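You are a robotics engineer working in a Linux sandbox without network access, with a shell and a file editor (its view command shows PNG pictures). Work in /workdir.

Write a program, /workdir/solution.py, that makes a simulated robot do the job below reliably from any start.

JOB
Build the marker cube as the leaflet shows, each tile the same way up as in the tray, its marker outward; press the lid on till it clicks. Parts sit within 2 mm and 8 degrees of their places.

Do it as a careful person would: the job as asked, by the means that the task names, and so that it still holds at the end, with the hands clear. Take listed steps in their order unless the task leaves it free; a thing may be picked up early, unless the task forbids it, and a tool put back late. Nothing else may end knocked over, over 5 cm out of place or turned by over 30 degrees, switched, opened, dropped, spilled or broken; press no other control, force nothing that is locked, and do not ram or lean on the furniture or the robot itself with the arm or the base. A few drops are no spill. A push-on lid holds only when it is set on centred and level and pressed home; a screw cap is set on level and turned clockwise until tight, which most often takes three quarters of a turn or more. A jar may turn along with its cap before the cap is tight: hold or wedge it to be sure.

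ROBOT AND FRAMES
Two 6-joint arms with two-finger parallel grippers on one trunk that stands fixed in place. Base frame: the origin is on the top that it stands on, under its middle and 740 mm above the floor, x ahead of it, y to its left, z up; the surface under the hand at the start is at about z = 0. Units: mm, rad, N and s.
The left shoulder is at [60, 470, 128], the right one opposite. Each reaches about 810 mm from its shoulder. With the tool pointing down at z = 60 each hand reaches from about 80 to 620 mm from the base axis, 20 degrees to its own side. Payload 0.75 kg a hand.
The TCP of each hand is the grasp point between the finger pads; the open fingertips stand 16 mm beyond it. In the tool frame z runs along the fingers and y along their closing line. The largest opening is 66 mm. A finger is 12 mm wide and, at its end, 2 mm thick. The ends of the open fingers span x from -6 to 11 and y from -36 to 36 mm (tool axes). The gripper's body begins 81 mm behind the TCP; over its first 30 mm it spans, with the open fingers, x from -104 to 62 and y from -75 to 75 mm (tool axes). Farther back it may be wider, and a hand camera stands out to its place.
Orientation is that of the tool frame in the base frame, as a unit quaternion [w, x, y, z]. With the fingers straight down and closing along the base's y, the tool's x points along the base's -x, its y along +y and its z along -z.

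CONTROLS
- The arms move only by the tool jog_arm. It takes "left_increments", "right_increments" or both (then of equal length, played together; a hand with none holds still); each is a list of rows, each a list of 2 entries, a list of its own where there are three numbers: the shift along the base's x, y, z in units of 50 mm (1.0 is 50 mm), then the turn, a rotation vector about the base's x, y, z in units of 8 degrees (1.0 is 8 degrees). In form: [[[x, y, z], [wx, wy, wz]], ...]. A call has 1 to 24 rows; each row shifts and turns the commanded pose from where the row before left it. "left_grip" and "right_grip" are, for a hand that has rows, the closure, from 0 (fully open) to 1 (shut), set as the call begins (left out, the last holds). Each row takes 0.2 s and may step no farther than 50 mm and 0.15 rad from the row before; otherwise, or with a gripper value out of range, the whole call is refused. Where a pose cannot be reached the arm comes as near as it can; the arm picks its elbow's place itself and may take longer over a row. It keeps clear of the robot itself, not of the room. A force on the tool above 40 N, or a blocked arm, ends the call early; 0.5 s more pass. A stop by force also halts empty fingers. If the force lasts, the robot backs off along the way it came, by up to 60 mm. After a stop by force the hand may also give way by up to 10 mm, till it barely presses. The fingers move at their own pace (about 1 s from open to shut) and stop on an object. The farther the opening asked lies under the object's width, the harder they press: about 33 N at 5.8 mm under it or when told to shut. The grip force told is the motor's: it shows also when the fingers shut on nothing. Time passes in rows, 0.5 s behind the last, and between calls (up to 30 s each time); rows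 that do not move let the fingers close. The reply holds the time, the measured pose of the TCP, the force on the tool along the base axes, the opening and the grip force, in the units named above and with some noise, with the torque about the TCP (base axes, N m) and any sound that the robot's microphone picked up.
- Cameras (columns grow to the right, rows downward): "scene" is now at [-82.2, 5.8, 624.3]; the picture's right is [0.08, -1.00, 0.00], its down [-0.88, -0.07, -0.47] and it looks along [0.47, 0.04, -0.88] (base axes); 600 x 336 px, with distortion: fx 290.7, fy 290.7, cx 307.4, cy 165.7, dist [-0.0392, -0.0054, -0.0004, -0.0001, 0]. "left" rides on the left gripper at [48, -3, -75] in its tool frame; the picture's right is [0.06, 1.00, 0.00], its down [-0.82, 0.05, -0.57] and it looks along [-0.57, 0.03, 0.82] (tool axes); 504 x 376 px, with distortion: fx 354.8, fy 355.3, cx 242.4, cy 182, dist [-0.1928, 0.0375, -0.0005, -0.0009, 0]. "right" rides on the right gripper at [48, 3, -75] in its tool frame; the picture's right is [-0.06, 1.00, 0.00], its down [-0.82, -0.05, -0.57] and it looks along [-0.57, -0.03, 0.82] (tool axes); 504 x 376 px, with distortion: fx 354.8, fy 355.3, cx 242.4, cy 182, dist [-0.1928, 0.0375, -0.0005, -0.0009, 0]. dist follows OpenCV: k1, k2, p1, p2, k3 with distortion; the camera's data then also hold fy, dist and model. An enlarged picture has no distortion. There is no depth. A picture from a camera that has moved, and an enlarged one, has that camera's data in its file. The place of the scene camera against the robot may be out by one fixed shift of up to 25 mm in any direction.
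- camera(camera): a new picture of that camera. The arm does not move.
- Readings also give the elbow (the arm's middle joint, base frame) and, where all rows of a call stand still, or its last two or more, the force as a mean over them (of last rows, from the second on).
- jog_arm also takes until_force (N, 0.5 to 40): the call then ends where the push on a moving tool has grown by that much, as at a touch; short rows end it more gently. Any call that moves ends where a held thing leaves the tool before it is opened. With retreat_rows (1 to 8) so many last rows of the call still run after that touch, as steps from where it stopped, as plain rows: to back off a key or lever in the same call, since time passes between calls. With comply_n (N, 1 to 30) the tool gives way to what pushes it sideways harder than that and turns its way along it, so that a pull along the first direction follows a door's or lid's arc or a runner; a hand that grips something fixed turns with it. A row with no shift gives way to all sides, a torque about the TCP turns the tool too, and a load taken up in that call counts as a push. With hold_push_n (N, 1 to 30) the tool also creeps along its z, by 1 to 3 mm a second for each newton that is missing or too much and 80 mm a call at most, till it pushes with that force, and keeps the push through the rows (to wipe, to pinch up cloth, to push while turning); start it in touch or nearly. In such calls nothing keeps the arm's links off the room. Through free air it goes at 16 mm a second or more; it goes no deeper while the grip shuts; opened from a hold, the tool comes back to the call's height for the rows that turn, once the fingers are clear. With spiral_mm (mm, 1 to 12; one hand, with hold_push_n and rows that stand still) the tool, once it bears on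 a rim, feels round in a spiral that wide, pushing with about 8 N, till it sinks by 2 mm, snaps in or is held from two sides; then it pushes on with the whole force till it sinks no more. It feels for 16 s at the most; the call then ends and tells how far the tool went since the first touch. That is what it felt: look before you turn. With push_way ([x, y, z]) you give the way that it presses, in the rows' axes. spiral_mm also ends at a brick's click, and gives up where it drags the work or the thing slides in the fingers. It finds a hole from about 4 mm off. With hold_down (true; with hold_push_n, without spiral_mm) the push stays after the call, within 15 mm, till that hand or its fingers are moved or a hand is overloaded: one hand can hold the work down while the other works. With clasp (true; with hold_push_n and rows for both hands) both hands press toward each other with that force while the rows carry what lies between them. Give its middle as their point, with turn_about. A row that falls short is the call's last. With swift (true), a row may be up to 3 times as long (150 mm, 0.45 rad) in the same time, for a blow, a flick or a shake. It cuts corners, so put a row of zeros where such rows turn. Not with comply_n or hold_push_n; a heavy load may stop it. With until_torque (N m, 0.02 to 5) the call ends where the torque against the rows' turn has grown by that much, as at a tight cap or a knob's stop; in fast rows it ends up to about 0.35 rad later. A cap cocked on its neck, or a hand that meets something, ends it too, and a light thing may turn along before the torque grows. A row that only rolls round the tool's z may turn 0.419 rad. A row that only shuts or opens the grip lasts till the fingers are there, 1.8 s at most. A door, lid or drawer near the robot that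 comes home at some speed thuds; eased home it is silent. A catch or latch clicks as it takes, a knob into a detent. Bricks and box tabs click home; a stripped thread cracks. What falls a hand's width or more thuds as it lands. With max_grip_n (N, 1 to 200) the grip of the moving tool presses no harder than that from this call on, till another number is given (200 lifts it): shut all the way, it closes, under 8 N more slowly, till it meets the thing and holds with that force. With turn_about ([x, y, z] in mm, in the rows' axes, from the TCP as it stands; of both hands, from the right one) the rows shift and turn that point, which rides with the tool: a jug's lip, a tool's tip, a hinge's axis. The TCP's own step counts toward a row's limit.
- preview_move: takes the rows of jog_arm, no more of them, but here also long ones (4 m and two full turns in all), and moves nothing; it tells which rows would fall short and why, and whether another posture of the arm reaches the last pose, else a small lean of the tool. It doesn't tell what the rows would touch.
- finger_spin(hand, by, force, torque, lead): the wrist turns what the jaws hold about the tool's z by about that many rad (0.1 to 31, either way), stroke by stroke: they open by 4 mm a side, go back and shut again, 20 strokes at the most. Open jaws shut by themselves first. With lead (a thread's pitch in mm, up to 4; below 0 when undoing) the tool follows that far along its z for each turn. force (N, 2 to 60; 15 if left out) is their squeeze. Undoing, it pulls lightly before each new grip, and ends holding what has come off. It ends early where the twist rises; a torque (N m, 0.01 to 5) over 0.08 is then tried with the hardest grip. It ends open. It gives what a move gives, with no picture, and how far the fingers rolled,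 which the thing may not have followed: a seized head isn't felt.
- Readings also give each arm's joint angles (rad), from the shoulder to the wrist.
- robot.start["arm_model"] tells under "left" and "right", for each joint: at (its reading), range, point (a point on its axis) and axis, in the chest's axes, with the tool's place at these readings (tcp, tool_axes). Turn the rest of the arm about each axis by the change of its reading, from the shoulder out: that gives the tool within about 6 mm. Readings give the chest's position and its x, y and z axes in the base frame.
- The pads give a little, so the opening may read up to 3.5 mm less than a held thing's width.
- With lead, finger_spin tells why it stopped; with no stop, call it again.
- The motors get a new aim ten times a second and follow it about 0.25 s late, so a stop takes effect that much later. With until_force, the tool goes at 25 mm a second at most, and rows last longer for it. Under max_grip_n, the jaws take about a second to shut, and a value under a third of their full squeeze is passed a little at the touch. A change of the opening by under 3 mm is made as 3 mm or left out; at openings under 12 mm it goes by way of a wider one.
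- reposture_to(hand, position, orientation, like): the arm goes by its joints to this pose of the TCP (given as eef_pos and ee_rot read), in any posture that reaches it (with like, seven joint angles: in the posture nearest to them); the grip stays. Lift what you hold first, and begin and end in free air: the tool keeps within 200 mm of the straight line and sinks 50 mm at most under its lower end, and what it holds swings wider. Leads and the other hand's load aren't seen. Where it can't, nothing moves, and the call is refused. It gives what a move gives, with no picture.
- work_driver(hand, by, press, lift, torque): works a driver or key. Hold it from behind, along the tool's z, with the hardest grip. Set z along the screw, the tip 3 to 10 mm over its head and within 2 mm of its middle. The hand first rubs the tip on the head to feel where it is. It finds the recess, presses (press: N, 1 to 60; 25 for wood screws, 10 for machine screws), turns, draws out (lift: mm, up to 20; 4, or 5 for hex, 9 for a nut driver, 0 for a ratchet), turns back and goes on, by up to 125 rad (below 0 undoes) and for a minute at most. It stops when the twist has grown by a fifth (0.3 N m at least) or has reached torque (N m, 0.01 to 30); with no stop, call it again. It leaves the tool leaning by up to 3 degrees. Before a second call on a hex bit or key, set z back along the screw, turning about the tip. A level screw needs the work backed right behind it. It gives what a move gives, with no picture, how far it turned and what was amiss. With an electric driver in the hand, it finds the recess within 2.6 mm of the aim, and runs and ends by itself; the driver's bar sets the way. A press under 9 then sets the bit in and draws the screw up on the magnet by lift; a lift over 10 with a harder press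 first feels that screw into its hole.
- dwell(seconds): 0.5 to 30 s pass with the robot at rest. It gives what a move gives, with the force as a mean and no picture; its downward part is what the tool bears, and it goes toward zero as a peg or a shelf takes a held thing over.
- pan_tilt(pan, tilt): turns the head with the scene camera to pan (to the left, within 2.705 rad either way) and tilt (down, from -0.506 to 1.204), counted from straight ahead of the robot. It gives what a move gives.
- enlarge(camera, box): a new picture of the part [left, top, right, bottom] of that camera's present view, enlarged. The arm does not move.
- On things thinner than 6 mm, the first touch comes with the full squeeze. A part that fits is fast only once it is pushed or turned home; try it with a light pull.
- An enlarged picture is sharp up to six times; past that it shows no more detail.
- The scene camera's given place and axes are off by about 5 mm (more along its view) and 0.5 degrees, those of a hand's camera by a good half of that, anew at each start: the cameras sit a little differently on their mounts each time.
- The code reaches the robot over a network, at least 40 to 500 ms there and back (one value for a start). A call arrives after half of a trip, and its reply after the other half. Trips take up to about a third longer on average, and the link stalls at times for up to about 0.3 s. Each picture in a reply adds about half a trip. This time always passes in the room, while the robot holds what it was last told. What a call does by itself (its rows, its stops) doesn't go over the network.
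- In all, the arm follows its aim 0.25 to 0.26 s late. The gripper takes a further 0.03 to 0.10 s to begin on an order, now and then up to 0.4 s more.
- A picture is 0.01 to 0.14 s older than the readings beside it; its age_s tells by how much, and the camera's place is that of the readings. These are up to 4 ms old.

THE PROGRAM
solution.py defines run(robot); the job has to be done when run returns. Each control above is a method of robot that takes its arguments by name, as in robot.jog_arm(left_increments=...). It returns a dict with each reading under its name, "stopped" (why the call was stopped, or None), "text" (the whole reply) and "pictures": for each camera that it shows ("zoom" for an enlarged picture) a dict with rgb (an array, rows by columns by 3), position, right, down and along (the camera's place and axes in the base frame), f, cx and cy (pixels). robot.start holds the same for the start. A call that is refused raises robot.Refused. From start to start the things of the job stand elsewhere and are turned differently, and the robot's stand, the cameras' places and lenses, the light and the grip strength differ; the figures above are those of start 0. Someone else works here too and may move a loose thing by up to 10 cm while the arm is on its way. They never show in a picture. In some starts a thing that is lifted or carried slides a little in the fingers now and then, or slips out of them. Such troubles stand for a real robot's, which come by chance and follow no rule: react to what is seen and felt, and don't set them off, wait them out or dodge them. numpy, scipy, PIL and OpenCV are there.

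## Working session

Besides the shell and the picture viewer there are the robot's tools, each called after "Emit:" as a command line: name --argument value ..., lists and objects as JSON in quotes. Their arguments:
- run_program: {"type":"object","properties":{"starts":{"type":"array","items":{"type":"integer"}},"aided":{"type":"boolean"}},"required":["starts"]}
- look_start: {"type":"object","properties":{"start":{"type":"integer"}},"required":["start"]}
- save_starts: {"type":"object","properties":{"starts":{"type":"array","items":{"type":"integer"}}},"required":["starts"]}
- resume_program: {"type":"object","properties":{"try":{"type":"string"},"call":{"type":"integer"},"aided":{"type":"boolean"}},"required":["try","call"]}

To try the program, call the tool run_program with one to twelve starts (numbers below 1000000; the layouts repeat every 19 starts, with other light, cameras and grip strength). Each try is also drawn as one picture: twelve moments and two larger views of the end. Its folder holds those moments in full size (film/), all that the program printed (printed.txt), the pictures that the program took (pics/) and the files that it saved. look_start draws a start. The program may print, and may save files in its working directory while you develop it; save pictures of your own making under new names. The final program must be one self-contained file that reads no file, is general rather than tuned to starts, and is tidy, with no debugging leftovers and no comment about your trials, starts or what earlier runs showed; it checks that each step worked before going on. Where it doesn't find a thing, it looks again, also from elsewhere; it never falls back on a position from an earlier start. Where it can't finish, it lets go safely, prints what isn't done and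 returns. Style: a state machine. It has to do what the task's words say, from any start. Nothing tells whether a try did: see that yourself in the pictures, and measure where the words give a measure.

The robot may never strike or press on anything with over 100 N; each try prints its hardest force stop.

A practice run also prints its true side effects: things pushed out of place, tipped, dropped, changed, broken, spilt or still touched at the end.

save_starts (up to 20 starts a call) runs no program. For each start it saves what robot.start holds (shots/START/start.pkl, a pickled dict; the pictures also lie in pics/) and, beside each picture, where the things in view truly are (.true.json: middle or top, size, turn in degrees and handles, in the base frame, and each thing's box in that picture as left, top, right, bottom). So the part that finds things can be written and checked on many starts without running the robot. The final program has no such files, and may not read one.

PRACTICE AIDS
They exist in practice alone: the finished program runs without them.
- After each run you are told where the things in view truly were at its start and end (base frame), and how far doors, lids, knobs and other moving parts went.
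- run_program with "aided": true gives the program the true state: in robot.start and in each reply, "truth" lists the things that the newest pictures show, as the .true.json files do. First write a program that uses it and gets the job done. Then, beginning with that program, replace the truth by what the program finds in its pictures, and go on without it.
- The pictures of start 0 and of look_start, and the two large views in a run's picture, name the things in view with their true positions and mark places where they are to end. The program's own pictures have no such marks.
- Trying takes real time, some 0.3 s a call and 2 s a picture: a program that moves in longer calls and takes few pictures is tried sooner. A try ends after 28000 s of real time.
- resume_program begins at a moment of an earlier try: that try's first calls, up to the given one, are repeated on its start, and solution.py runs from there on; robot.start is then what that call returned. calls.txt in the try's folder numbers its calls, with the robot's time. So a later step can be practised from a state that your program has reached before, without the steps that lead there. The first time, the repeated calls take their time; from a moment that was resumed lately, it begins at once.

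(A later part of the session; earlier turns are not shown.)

```bash
cd /workdir && cat src/40_job.py
```

```text
# ---------------------------------------------------------------------------------------------
# The job
# ---------------------------------------------------------------------------------------------

class State(enum.Enum):
    PREPARE = enum.auto()        # calibrate the hand cameras, clear the head's view
    SURVEY = enum.auto()         # find the frame and the next part, choose a hand and a grasp
    SIGHT_FRAME = enum.auto()    # tie that hand's readings to the head's view
    APPROACH = enum.auto()       # bring the open fingers over the part
    GRASP = enum.auto()          # take it and lift it
    CARRY = enum.auto()          # bring it over the frame
    ENGAGE = enum.auto()         # start it onto the pin, into its slots or into the frame's top
    RELEASE = enum.auto()        # lower it and let go
    INSPECT = enum.auto()        # see whether it sits at its place
    PRESS = enum.auto()          # push it home
    RECOVER = enum.auto()        # get clear after a setback
    FINISH = enum.auto()         # let go, park and report
    DONE = enum.auto()


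WORK_AREA = box_corners((-10, -330, 0), (350, 350, 1))
CARRY_HEIGHT = 66.0     # of the lowest point of the fingers and their load
HOVER = 17.0            # above its entry, where a part arrives
MAST_CLEARANCE = 150.0  # this far ahead, the gripper can turn freely
MOST_SETBACKS = 8       # for one part
MOST_PRESSES = 4


def park_pose(hand):
    """Out of the head's view, and so far ahead that the elbow does not stand out beyond the shoulder."""
    return shift(280, 330 if hand.side == "left" else -330, 230) @ DOWN


def lookouts(hand):
    """Poses from which a hand's camera overlooks the table, across it and along it."""
    side = 1 if hand.side == "left" else -1
    return [park_pose(hand) @ turn("z", 105 * side), shift(160, 150 * side, 230) @ DOWN]


def awkwardness(hand, tool):
    """A cost for a turned wrist and for a stretched arm, which moves less exactly."""
    stretch = np.linalg.norm(hand.chain.stretch(tool))
    return angle_between(tool[:3, 0], DOWN[:3, 0]) / 120 + max(0, stretch - 480) / 50 + max(0, stretch - EASY_STRETCH) / 6


def route(hand, start, goal, load=()):
    """The poses that lead up from the start, across in front of the mast and down to the goal."""
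    def raised(T):
        lowest = apply(T, np.vstack([gripper_skin(0), *load]))[:, 2].min()
        return T if lowest > CARRY_HEIGHT - 1 else shift(z=CARRY_HEIGHT - lowest) @ T

    def ahead(T):
        return T if short or T[0, 3] > MAST_CLEARANCE else shift(x=MAST_CLEARANCE - T[0, 3]) @ T

    short = np.linalg.norm((goal - start)[:2, 3]) < 50 and np.linalg.norm(rotation_vector(goal @ inverse(start))) < 0.35
    between = [raised(start), ahead(raised(start)), ahead(raised(goal)), raised(goal)]
    poses = [start, *(T if T is start or T is goal else hand.chain.leaned(T) for T in between), goal]
    return [T for T, before in zip(poses[1:], poses) if not np.allclose(T, before)]


class Job:
    def __init__(self, robot):
        self.link = Link(robot)
        self.head = Head(self.link)
        self.hands = [Hand(self.link, side) for side in ("left", "right")]
        self.to_do, self.fitted = leaflet_steps(), []
        self.state, self.setbacks = State.PREPARE, 0
        self.leaflet = []       # (shape, pose), if it has been seen
        self.others = []        # (shape, pose) of the parts that come later
        self.grasps = []        # (grasp, cost) for the part where it rests
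        self.missed = []        # the tool's poses in the grasps that failed
        self.presses = 0
        self.hand = None        # the hand at work
        self.overview = None    # the frame's pose as the head sees it
        self.frame = None       # the frame's pose as the hand at work finds it
        self.source = None      # the part's pose where it rests
        self.grasp_pose = None  # the tool's pose in the part
        self.place = None       # the part's place in the frame

    def run(self):
        while self.state is not State.DONE:
            try:
                self.state = getattr(self, self.state.name.lower())()
            except (Setback, self.link.robot.Refused) as setback:
                print(f"{self.state.name.lower()}: {setback}")
                self.setbacks += 1
                self.state = State.RECOVER if self.setbacks < MOST_SETBACKS else State.FINISH

    @property
    def part(self):
        return self.to_do[0]

    @property
    def cube(self):
        return cube_of(self.fitted)

    @property
    def landmarks(self):
        return [(Block(1.1 * FRAME.corners), self.overview), *self.leaflet]

    @property
    def holding(self):
        hand = self.hand
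        return hand is not None and hand.read("gripper_force") > 4 and hand.opening > 2

    def goal(self, height):
        """The tool's pose that puts the held part over its place, with its origin at this height."""
        return self.frame @ shift(z=height - self.place[2, 3]) @ self.place @ self.grasp_pose

    def load(self):
        return [self.part.corners_in(self.grasp_pose)] if self.holding else []

    def go(self, goal, **options):
        self.hand.travel(*route(self.hand, self.hand.tool, goal, self.load()), **options)

    def park(self):
        for hand in self.hands:
            if np.linalg.norm((hand.tool - park_pose(hand))[:3, 3]) > 40:
                hand.travel(*route(hand, hand.tool, park_pose(hand), self.load()))
                hand.synchronise(hand.commanded_pose)

    def let_go(self):
        self.hand.grip(min(max(self.hand.opening + 11, 20), FULL_OPENING), rest=2)

    # States

    def prepare(self):
        for hand in self.hands:
            calibrated = hand.calibrate(self.link.robot.start["pictures"][hand.side])
            hand.travel(shift(200, hand.tool[1, 3], 230) @ DOWN, park_pose(hand), onward=True)
            hand.synchronise(park_pose(hand))
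            if not calibrated:
                hand.calibrate(self.link.call("camera", camera=hand.side)["pictures"][hand.side])
        return State.SURVEY

    def survey(self):
        self.park()
        self.head.turn_to(0, 1.2)
        view = self.head.look(WORK_AREA)
        self.leaflet = self.leaflet or find_leaflet(view)
        if not self.seek(self.find_frame, view):
            raise Setback("the frame is not to be seen")
        area = self.head.table(view, self.landmarks)
        self.others = [(part.shape, T) for part in self.to_do[1:]
                       for _, T in sightings(view, part, part.attitudes(), area)[:1]]
        if self.holding:
            self.plan([self.hand])
            return State.CARRY
        if self.link.clicked or not self.seek(self.find_part, view):
            if self.place is None:
                raise Setback(f"the {self.part.name} is not to be seen")
            self.frame = self.hand.own(self.overview)
            return State.INSPECT
        self.plan(self.hands)
        return State.SIGHT_FRAME if self.hand.offset is None else State.APPROACH

    def seek(self, finder, view):
        """Tries a finder on the head's picture, then on pictures from elsewhere, till it succeeds."""
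        views = itertools.chain([(self.head, view)], self.head.look_round(), self.look_with_hands())
        found = any(itertools.starmap(finder, views))
        self.park()
        return found

    def look_with_hands(self):
        for hand in () if self.holding else self.hands:
            for T in lookouts(hand):
                if hand.can_travel(T):
                    hand.travel(T, **hand.closure(FULL_OPENING))
                    yield hand, hand.look()
            self.park()

    def find_frame(self, camera, view):
        spots = dark_spots(view, camera.table(view, self.leaflet), 3)
        spots += [] if self.overview is None else [self.overview[:3, 3]]
        cubes = [self.cube] if self.place is None else [self.cube, cube_of(self.fitted + [self.part])]
        found = []
        for spot, cube in itertools.product(spots, cubes):
            guesses = [shift(*spot[:2]) @ turn("z", yaw) for yaw in range(0, 360, 6)]
            T, quality = best_frame(view, cube, guesses, 20)
            if view.sees(apply(T, FRAME.corners)).all():
                found.append((quality, T))
                if quality > 0.58:
                    break
        quality, T = max(found, key=lambda item: item[0], default=(0, None))
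        if quality > 0.45:
            T = on_table(view, self.facing_front(view, T), FRAME.centre, FRAME.centre[2])
            self.overview = shift(*T[:2, 3]) @ turn("z", yaw_of(T))
        return quality > 0.45

    def facing_front(self, view, T):
        """The quarter turn of the frame that the fitted tiles show; before that, its front faces the robot."""
        before = turn("z", -90) if self.overview is None else self.overview

        def likeness(T):
            tiles = [part for part in self.fitted if isinstance(part, TilePart)]
            colours = sum(tile.shows_colour(view, apply(T @ tile.place, tile.top())) for tile in tiles)
            return colours + 0.2 * T[:3, 0] @ before[:3, 0]

        return max((T @ turn("z", yaw) for yaw in (0, 90, 180, 270)), key=likeness)

    def find_part(self, camera, view):
        """Looks closely at the likeliest patches of the part's colour."""
        part, tried = self.part, []
        for _, rough in sightings(view, part, part.attitudes(), camera.table(view, self.landmarks)):
            centre = apply(rough, part.shape.centre)
            beside_frame = abs(apply(inverse(self.overview), centre)[:2]).max() > FRAME.HALF + 6
            if beside_frame and len(tried) < 3 and all(np.linalg.norm(centre - other) > 25 for other in tried):
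                tried.append(centre)
                close = camera.look(centre + box_corners((-50, -50, 0), (50, 50, 1)))
                T = recognise(close, part, part.attitudes(), centre, 20)
                if T is not None:
                    self.source = on_table(close, T, part.shape.centre, centre[2])
                    self.rate_grasps(close, T)
                    return True
        return False

    def rate_grasps(self, view, seen):
        """Rates the grasps by what is in the fingers' way; the part is seen at that pose in the picture."""
        part, edges, self.grasps = self.part, sharp_edges(view, self.part, seen), []
        for grasp, cost in part.grasps():
            tool = self.source @ grasp
            room = clearance(apply(tool, gripper_skin(finger_gap(part))), self.landmarks + self.others)
            low = np.interp(apply(tool, Fingers.TIP)[2], (9, 20), (1, 0))
            tried = sum(angle_between(tool[:3, 0], missed[:3, 0]) < 20 for missed in self.missed)
            cost += max(0, 8 - room) ** 2 / 8 + 20 * low * clutter(view, edges, seen @ grasp, part) + 4 * tried
            self.grasps.append((grasp, cost))

    def plan(self, hands):
        """Chooses the hand, the grasp and the place."""
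        part, options = self.part, []
        for hand, (grasp, cost) in itertools.product(hands, [(self.grasp_pose, 0)] if self.holding else self.grasps):
            tool = hand.tool if self.holding else hand.own(self.source @ grasp)
            cost += awkwardness(hand, tool) + (hand.offset is None) / 4
            for place in part.places(grasp):
                goal = hand.own(self.overview @ shift(z=part.ENTRY + HOVER - place[2, 3]) @ place @ grasp)
                options.append((cost + awkwardness(hand, goal), hand, grasp, place, tool, goal))
        for _, hand, grasp, place, tool, goal in sorted(options, key=lambda option: option[0]):
            way = route(hand, hand.tool, tool) + route(hand, tool, goal, [part.corners_in(grasp)])
            if hand.chain.has_play(tool) and hand.chain.has_play(goal) and hand.can_travel(*way, shift(z=-HOVER) @ goal):
                self.hand, self.grasp_pose, self.place = hand, grasp, place
                return
        raise Setback(f"no hand can bring the {part.name} to its place")

    def sight_frame(self):
        hand = self.hand
        x, y = self.overview[:2, 3]
        self.go(hand.chain.leaned(shift(max(x - 30, 90), y, 150) @ DOWN), **hand.closure(FULL_OPENING))
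        self.frame = self.overview
        self.locate_frame(hand.look(), 30)
        self.frame = hand.align(self.frame, self.overview)
        self.frame = hand.align(self.track_frame(self.overlook(0), 8), self.overview)
        hand.offset = self.frame[:3, 3] - self.overview[:3, 3]
        self.plan([hand])
        return State.APPROACH

    def overlook(self, yaw, height=80):
        """Brings the open hand to where it sees the whole frame, and takes a picture of that."""
        hand, tool = self.hand, shift(*self.frame[:3, 3]) @ turn("z", yaw) @ fingertips_at((-20, 0, height))
        self.go(hand.chain.leaned(shift(x=max(0, 90 - tool[0, 3])) @ tool), pace=20, **hand.closure(FULL_OPENING))
        return hand.look(apply(self.frame, FRAME.corners))

    def locate_frame(self, view, spread, blockers=()):
        steps = (-spread, 0, spread)
        guesses = [shift(x, y, z) @ self.frame @ turn("z", yaw)
                   for x, y, z, yaw in itertools.product(steps, steps, (-6, 0, 6), (-5, 0, 5))]
        T, quality = best_frame(view, self.cube, guesses, 0.7 * spread, blockers)
        if quality < 0.5:
            raise Setback("the frame is not where it was")
        self.frame = T

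    def track_frame(self, view, reach, blockers=()):
        T, quality = track(view, self.cube, self.frame, reach, 2, blockers)
        if quality < 0.5:
            raise Setback("the frame is not where it was")
        return T

    def approach(self):
        hand, part = self.hand, self.part
        T = hand.own(self.source)
        self.go(hand.chain.leaned(T @ self.grasp_pose @ shift(15, 0, -60)), **hand.closure(finger_gap(part)))
        view, centre = hand.look(), apply(T, part.shape.centre)
        found = recognise(view, part, [T], centre, 20)
        if found is None:
            found = recognise(view, part, part.attitudes(), centre, 60)
            if found is None:
                hand.offset = None
                raise Setback(f"the {part.name} is not where it was")
            self.source = shift(*-hand.offset) @ found
            self.rate_grasps(view, found)
            self.plan([hand])
            self.go(found @ self.grasp_pose @ shift(z=-45))
        hand.travel(found @ self.grasp_pose @ shift(z=-22))
        view = hand.look(apply(found, part.shape.corners))
        self.source, quality = track(view, part.shape, found, 6, 3, part.covers(found))
        if quality < 0.6:
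            raise Setback(f"the {part.name} is not where it was")
        return State.GRASP

    def grasp(self):
        hand, part = self.hand, self.part
        goal = self.source @ self.grasp_pose
        hand.travel(shift(z=1.5) @ goal, pace=12)
        hand.settle(goal, Fingers.TIP)
        self.missed.append(goal)
        if np.linalg.norm(apply(hand.tool, Fingers.TIP) - apply(goal, Fingers.TIP)) > 4:
            raise Setback(f"the fingers do not get down to the {part.name}")
        self.grasp_pose = inverse(self.source) @ hand.tool
        hand.grip(0, max_grip_n=part.SQUEEZE, rest=3)
        if not self.holding or not -4 < hand.opening - part.WIDTH < 0.6:
            self.let_go()
            raise Setback(f"the fingers hold something other than the {part.name}")
        self.missed.clear()
        hand.travel(shift(*12 * self.source[:3, 2]) @ hand.tool, pace=10)
        return State.CARRY

    def carry(self):
        hand = self.hand
        self.frame = hand.own(self.overview)
        self.go(self.goal(self.part.ENTRY + HOVER))
        view = hand.look()
        T = self.track_load(view)
        self.locate_frame(view, 10, [(self.part.shape, T)])
        hand.offset = self.frame[:3, 3] - self.overview[:3, 3]
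        return State.ENGAGE

    def track_load(self, view, blockers=()):
        """Sees how the part sits in the fingers now, and returns its pose."""
        fits = []
        for slide, reach, degrees in ((0, 2.5, 2), (3, 8, 20), (12, 6, 6)):
            guess = shift(z=-slide) @ self.hand.tool @ inverse(self.grasp_pose)
            fits.append(track(view, self.part.shape, guess, reach, degrees, blockers, self.hand.tool[:3, 1]))
            if fits[-1][1] > 0.78:
                break
        T, quality = max(fits, key=lambda item: item[1])
        if quality < 0.5:
            raise Setback(f"the {self.part.name} is not in the fingers as it was")
        self.grasp_pose = inverse(T) @ self.hand.tool
        return T

    def measure(self):
        """Looks at the held part and the frame; returns the part's pose in the frame."""
        held = apply(self.hand.tool, self.part.corners_in(self.grasp_pose))
        view = self.hand.look(np.vstack([held, apply(self.frame, FRAME.corners)]))
        T = self.track_load(view, [(FRAME, self.frame)])
        self.frame = self.track_frame(view, 3, [(self.part.shape, T)])
        return inverse(self.frame) @ T

    def engage(self):
        hand, part = self.hand, self.part
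        for _ in range(8):
            hand.travel(self.goal(part.ENTRY + 5), pace=10)
            self.measure()
            foot = inverse(self.grasp_pose)[:3, 3]
            hand.settle(self.goal(part.ENTRY), foot, part.PLAY, gap=4, tries=12)
            for _ in range(2):
                hand.stroke(self.goal(part.ENTRY - 6.5), foot)
                depth = part.ENTRY - self.measure()[2, 3]
                if depth > part.LEAD_IN:
                    return State.RELEASE
                if -1 < depth < 0.4 or hand.blocked:
                    break
        raise Setback(f"the {part.name} does not go in")

    def release(self):
        part = self.part
        self.hand.travel(self.goal(part.release_height(self.grasp_pose)), pace=7, onward=True)
        if part.ENTRY - self.measure()[2, 3] < part.LEAD_IN:
            raise Setback(f"the {part.name} sticks at the entry")
        self.let_go()
        return State.INSPECT

    def inspect(self):
        part = self.part
        view = self.overlook(self.yaw_at_place(), 80 + 15 * (self.setbacks % 3))
        self.frame = self.track_frame(view, 10, [(part.shape, self.frame @ self.place)])
        self.source = self.find_in_frame(view)
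        error = inverse(self.frame @ self.place) @ self.source
        tilt = angle_between(error[:3, 2], UP)
        if tilt > part.MOST_TILT:
            raise Setback(f"the {part.name} sits askew")
        if not (self.presses and self.link.clicked if part.CLICKS else error[2, 3] < 1.8 and tilt < 6):
            return State.PRESS if self.presses < MOST_PRESSES else State.FINISH
        self.fitted.append(self.to_do.pop(0))
        self.setbacks, self.presses, self.place, self.link.clicked = 0, 0, None, False
        return State.SURVEY if self.to_do else State.FINISH

    def yaw_at_place(self):
        return tool_yaw(self.frame @ self.place @ self.grasp_pose)

    def find_in_frame(self, view):
        """The part's pose at or above its place: upright if the picture allows that, else cocked."""
        part, others, seat = self.part, [(FRAME, self.frame)], self.frame @ self.place
        guesses = [seat @ shift(z=z) for z in np.arange(0, part.ENTRY - self.place[2, 3] + 1, 3)]
        upright = (fit(view, part.shape, T, ((0.1, 0.1, 3), 1), 1.8, others) for T in guesses)
        cocked = (track(view, part.shape, T, 5, 16, others, self.hand.tool[:3, 1]) for T in guesses[::-2])
        best, best_quality = None, 0.45
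        for T, quality in itertools.chain(upright, cocked):
            if quality > best_quality and np.linalg.norm((inverse(seat) @ T)[:2, 3]) < 3 \
                    and part.shows_colour(view, apply(T, part.top())) > 0.5:
                best, best_quality = T, quality + 0.1
                if quality > 0.7:
                    break
        if best is None:
            raise Setback(f"the {part.name} is not at its place")
        return best

    def press(self):
        hand, part = self.hand, self.part
        top = apply(self.source, part.top().mean(axis=0))
        goal = hand.chain.leaned(fingertips_at(top, self.yaw_at_place()))
        hand.travel(shift(z=max(16, CARRY_HEIGHT - top[2])) @ goal, pace=15)
        hand.grip(part.PRESS_OPENING, rest=3)
        hand.travel(shift(z=4) @ goal, pace=10)
        hand.settle(goal, Fingers.TIP, 1.5, gap=4, degrees=3)
        hand.push(part.PUSHES)
        self.presses += 1
        return State.INSPECT

    def recover(self):
        if self.hand is not None:
            self.hand.travel(shift(z=10) @ self.hand.tool, pace=10)
            if not self.holding:
                self.let_go()
        return State.SURVEY

    def finish(self):
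        try:
            if self.holding:
                self.go(shift(z=2) @ self.source @ self.grasp_pose)
                self.let_go()
            self.park()
        except (Setback, self.link.robot.Refused) as setback:
            print(f"finish: {setback}")
        print("not fitted: " + ", ".join(part.name for part in self.to_do) if self.to_do else "the cube is built")
        return State.DONE


def run(robot):
    Job(robot).run()
```

```bash
cd /workdir && cat src/00_head.py src/10_geom.py src/20_shapes.py
```

```text
"""Builds the marker cube: three rings onto the pin, four tiles into the frame, the lid on top.

Lengths are in mm and poses are 4x4 matrices in the base frame, as the arm's motors read it.
The motors misjudge where a hand truly is, so every grasp and every fit is aimed with that hand's
own camera, which sees the fingers, the held part and the frame in one picture.
"""
import enum
import functools
import itertools

import cv2
import numpy as np
from scipy.spatial import ConvexHull
from scipy.spatial.transform import Rotation


# ---------------------------------------------------------------------------------------------
# Poses
# ---------------------------------------------------------------------------------------------

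def pose(R=None, p=(0, 0, 0)):
    T = np.eye(4)
    T[:3, 3] = p
    if R is not None:
        T[:3, :3] = R
    return T


def shift(x=0, y=0, z=0):
    return pose(None, (x, y, z))


def rotation(vector):
    return cv2.Rodrigues(np.array(vector, float))[0]


def rotation_vector(R):
    return Rotation.from_matrix(R[:3, :3]).as_rotvec()


def turn(axis, degrees):
    return pose(rotation(np.radians(degrees) * np.eye(3)["xyz".index(axis)]))


def about(point, T):
    """The motion T, carried out about a point instead of the origin."""
    return shift(*point) @ T @ shift(*-np.asarray(point, float))


def inverse(T):
    return pose(T[:3, :3].T, -T[:3, :3].T @ T[:3, 3])


def apply(T, points):
    return np.asarray(points, float) @ T[:3, :3].T + T[:3, 3]


def unit(v):
    return v / np.maximum(np.linalg.norm(v, axis=-1, keepdims=True), 1e-9)


def nearest_rotation(columns):
    u, _, v = np.linalg.svd(np.array(columns, float).T)
    return u @ v


def angle_between(a, b):
    return np.degrees(np.arccos(np.clip(unit(np.asarray(a, float)) @ unit(np.asarray(b, float)), -1, 1)))


def swing(a, b):
    """The smallest rotation that takes direction a to direction b."""
    return pose(rotation(unit(np.cross(a, b)) * np.radians(angle_between(a, b))))


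def yaw_of(T):
    return np.degrees(np.arctan2(T[1, 0], T[0, 0]))


UP = np.array([0.0, 0.0, 1.0])
DOWN = pose(np.diag([-1.0, 1.0, -1.0]))


# ---------------------------------------------------------------------------------------------
# Shapes. Each gives the edges that can be seen from an eye, and convex solids that hide others.
# An edge sample is a row: point, tangent, outward direction, colour step (zeros if unknown).
# ---------------------------------------------------------------------------------------------

BRIGHT = np.ones(3) / np.sqrt(3)
NO_STEP = np.zeros(3)


def box_corners(low, high):
    return np.array(list(itertools.product(*zip(low, high))), float)


def solid(corners):
    return np.unique(ConvexHull(corners).equations.round(5), axis=0)


def hidden(points, eye, solids, margin):
    """Which points lie in or behind one of the solids, grown by the margin."""
    result = np.zeros(len(points), bool)
    for planes in solids:
        height = points @ planes[:, :3].T + planes[:, 3] - margin
        rate = (eye - points) @ planes[:, :3].T
        crossing = -height / np.where(abs(rate) < 1e-9, 1e-9, rate)
        enter = np.where(rate <= -1e-9, crossing, 0).max(axis=1)
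        leave = np.where(rate > -1e-9, crossing, 1).min(axis=1)
        result |= np.maximum(enter, 0) < np.minimum(leave, 1)
    return result


def samples(points, tangent, outward=NO_STEP, step=NO_STEP):
    return np.hstack([np.broadcast_to(part, np.shape(points)) for part in (points, tangent, outward, step)])


def segment(a, b, spacing, outward=NO_STEP, step=NO_STEP):
    a, b = np.array(a, float), np.array(b, float)
    count = max(1, round(np.linalg.norm(b - a) / spacing))
    return samples(a + ((np.arange(count) + 0.5) / count)[:, None] * (b - a), unit(b - a), outward, step)


def moved(rows, T):
    return np.hstack([apply(T, rows[:, :3]), rows[:, 3:6] @ T[:3, :3].T, rows[:, 6:9] @ T[:3, :3].T, rows[:, 9:]])


def rounded_edges(rows, radius, colour_key, eye):
    """Edges between two faces, whose normals stand in a row's last six columns."""
    first, second = rows[:, 6:9], rows[:, 9:]
    core = rows[:, :3] - radius * (first + second)
    a, b = (((eye - core) * normal).sum(axis=1, keepdims=True) for normal in (first, second))
    outward = unit(abs(b) * first + abs(a) * second)
    outline = samples(core + radius * outward, rows[:, 3:6], outward, colour_key)[(a * b < 0)[:, 0]]
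    crease = samples(core + radius * unit(first + second), rows[:, 3:6])[((a > 0) & (b > 0))[:, 0]]
    return outline, crease


class Ring:
    """A ring with its origin at the middle of its underside."""
    RADIUS, BORE = 13.0, 3.4

    def __init__(self, height, colour_key):
        self.height, self.key = height, unit(np.array(colour_key, float))
        self.centre = np.array([0, 0, height / 2])
        angles = np.arange(48) * np.pi / 24
        radial = np.c_[np.cos(angles), np.sin(angles), np.zeros(48)]
        tangent = np.cross(UP, radial)
        self.rims = np.vstack([samples(radial * self.RADIUS + z * UP, tangent, radial, side * UP)
                               for z, side in ((0, -1), (height, 1))])
        self.bores = [samples(radial[::3] * self.BORE + z * UP, tangent[::3]) for z in (0.7, height - 0.7)]
        self.corners = self.rims[::2, :3]
        self.solids = [solid(self.corners)]

    def edges(self, eye):
        rows = list(rounded_edges(self.rims, 0.4, self.key, eye))
        facing = unit(eye - self.centre)[2]
        if abs(facing) > 0.35:
            rows.append(self.bores[int(facing > 0)])
        distance = np.hypot(*eye[:2])
        if distance > 2 * self.RADIUS:
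            for sign in (-1, 1):
                angle = np.arctan2(eye[1], eye[0]) + sign * np.arccos(self.RADIUS / distance)
                radial = np.array([np.cos(angle), np.sin(angle), 0])
                foot = radial * self.RADIUS
                rows.append(segment(foot + UP, foot + (self.height - 1) * UP, 2, radial, self.key))
        return np.vstack(rows)


class Plate:
    """A rounded slab with a marker of 9 by 9 cells; face is the marker's pose (x right, y up, z out)."""

    def __init__(self, low, high, rounding, colour_key, face, cell, border):
        self.rounding, self.key = rounding, unit(np.array(colour_key, float))
        self.face, self.cell = face, cell
        self.corners = box_corners(low, high)
        self.centre = self.corners.mean(axis=0)
        self.solids = [solid(self.corners)]
        rims = []
        for a, b in itertools.combinations(self.corners, 2):
            if np.count_nonzero(a != b) == 1:
                normals = [np.sign(a - self.centre) * axis for axis in np.eye(3)[a == b]]
                rims.append(segment(a + unit(b - a) * rounding, b - unit(b - a) * rounding, 1.6, *normals))
        self.rims = np.vstack(rims)
        self.marker = np.vstack([
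            moved(segment((-half + 1, half, 0), (half - 1, half, 0), 2.0, (0, 1, 0), step), face @ turn("z", angle))
            for half, step in ((3.5 * cell + border, BRIGHT), (3.5 * cell, -BRIGHT)) for angle in (0, 90, 180, 270)])

    def faces(self, eye):
        return unit(apply(inverse(self.face), eye))[2] > 0.12

    def edges(self, eye):
        outline = rounded_edges(self.rims, self.rounding, self.key, eye)[0]
        return np.vstack([outline, self.marker]) if self.faces(eye) else outline

    def cells(self):
        """The middles of the marker's cells, row by row from the top."""
        row, column = np.divmod(np.arange(81), 9)
        return apply(self.face, np.c_[column - 4, 4 - row, np.zeros(81)] * self.cell)


class Frame:
    """The cube's frame: a base, a pin and four slotted posts. Its origin is the middle of its foot."""
    HALF, HEIGHT, BASE, PIN_TOP, SLOT = 28.0, 50.0, 6.0, 41.5, 24.2

    def __init__(self):
        half, top, lip, root, inner, outer = self.HALF, self.HEIGHT, 17.1, 20.15, 21.65, 26.35
        section = [(half, half), (lip, half), (lip, outer), (root, outer), (root, inner), (lip, inner),
                   (lip, lip), (inner, lip), (inner, root), (outer, root), (outer, lip), (half, lip)]
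        quarter = np.vstack(
            [segment((*section[i - 1], top), (*section[i], top), 1.6) for i in range(12)]
            + [segment((*section[i], self.BASE + 2), (*section[i], top - 2), 5) for i in (0, 1, 2, 5, 6, 7, 10, 11)]
            + [segment((-x, half, z), (x, half, z), 3) for x, z in ((26, 0.7), (16, self.BASE))])
        blocks = [((root, root), (half, half)), ((lip, outer), (half, half)),
                  ((outer, lip), (half, half)), ((lip, lip), (inner, inner))]
        turns = [turn("z", 90 * k) for k in range(4)]
        self.rows = np.vstack([moved(quarter, T) for T in turns])
        self.solids = [solid(apply(T, box_corners((*low, 0), (*high, top)))) for T in turns for low, high in blocks]
        self.solids += [solid(box_corners((-half, -half, 0), (half, half, self.BASE))),
                        solid(box_corners((-3, -3, 0), (3, 3, self.PIN_TOP)))]
        self.corners = box_corners((-half, -half, 0), (half, half, top))
        self.centre = self.corners.mean(axis=0)

    def edges(self, eye):
        return self.rows[~hidden(self.rows[:, :3], eye, self.solids, -0.03)]


class Cube:
    """The frame with the parts that are in it so far, given as (shape, place) pairs."""

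    def __init__(self, frame, contents):
        self.frame, self.contents = frame, contents
        self.corners, self.centre = frame.corners, frame.centre
        self.filling = [solid(apply(place, shape.corners)) for shape, place in contents]
        self.solids = frame.solids + self.filling

    def edges(self, eye):
        """The parts have some play, so their edges are sampled more thinly than the frame's."""
        rows = self.frame.edges(eye)
        rows = rows[~hidden(rows[:, :3], eye, self.filling, 0.1)]
        for (shape, place), own in zip(self.contents, self.filling):
            more = moved(shape.edges(apply(inverse(place), eye))[::2], place)
            others = [planes for planes in self.solids if planes is not own]
            rows = np.vstack([rows, more[~hidden(more[:, :3], eye, others, 0.7)]])
        return rows


class Fingers:
    """Both fingers at some opening, in the tool frame."""
    TIP = np.array([3.55, 0.0, 16.4])    # midway between the ends of the fingers

    def __init__(self, opening):
        self.centre = self.TIP
        near, far, outer = (8.63, -0.07, 16.4), (-1.5, -0.07, 16.4), (8.63, 1.0, 16.4)
        lines = [(near, far, 1.2, (0, -1, 0)), (far, (-14.1, 3.39, -18.6), 2.0, (0, -1, 0)),
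                 (outer, (14.86, 13.25, -13.6), 2.0, (1, 0, 0))]
        blade = np.array([near, far, outer, (-1.5, 1.0, 16.4), *box_corners((-23.5, 6, -45), (21.5, 26, -45))])
        knuckle = box_corners((-24, 1, -66), (24, 75, -36))
        rows, self.solids = [], []
        for side in (-1, 1):
            T = shift(y=side * opening / 2) @ pose(np.diag([1, side, 1]))
            rows += [moved(segment(*line, -BRIGHT)[1:], T) for line in lines]
            self.solids += [solid(apply(T, blade)), solid(apply(T, knuckle))]
        self.rows = np.vstack(rows)

    def edges(self, eye):
        return self.rows


class Block:
    """A convex thing that is only in the way."""

    def __init__(self, corners):
        self.corners, self.solids = corners, [solid(corners)]


@functools.cache
def gripper_skin(opening):
    """Points on the fingers and on the gripper's body, in the tool frame."""
    tip = np.array(list(itertools.product((-1.5, 3.5, 8.6), (0, 1.5), [16.4])))
    root = np.array(list(itertools.product((-23.5, -1, 21.5), (6, 26), [-45])))
    blade = np.vstack(np.linspace(tip, root, 11)) + [0, opening / 2, 0]
    rail = itertools.product((-30, 0, 30), np.linspace(-75, 75, 11), (-62, -111))
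    bracket = itertools.product(np.linspace(-104, 62, 12), (-30, 0, 30), (-81, -111))
    camera = itertools.product((35, 50, 66), (-22, 0, 22), [-68])
    return np.vstack([blade, blade * [1, -1, 1], *rail, *bracket, *camera])


def clearance(points, obstacles):
    """How far the points stay outside the obstacles, which are (shape, pose) pairs."""
    return min((apply(inverse(T), points) @ planes[:, :3].T + planes[:, 3]).max(axis=1).min()
               for shape, T in obstacles for planes in shape.solids)
```

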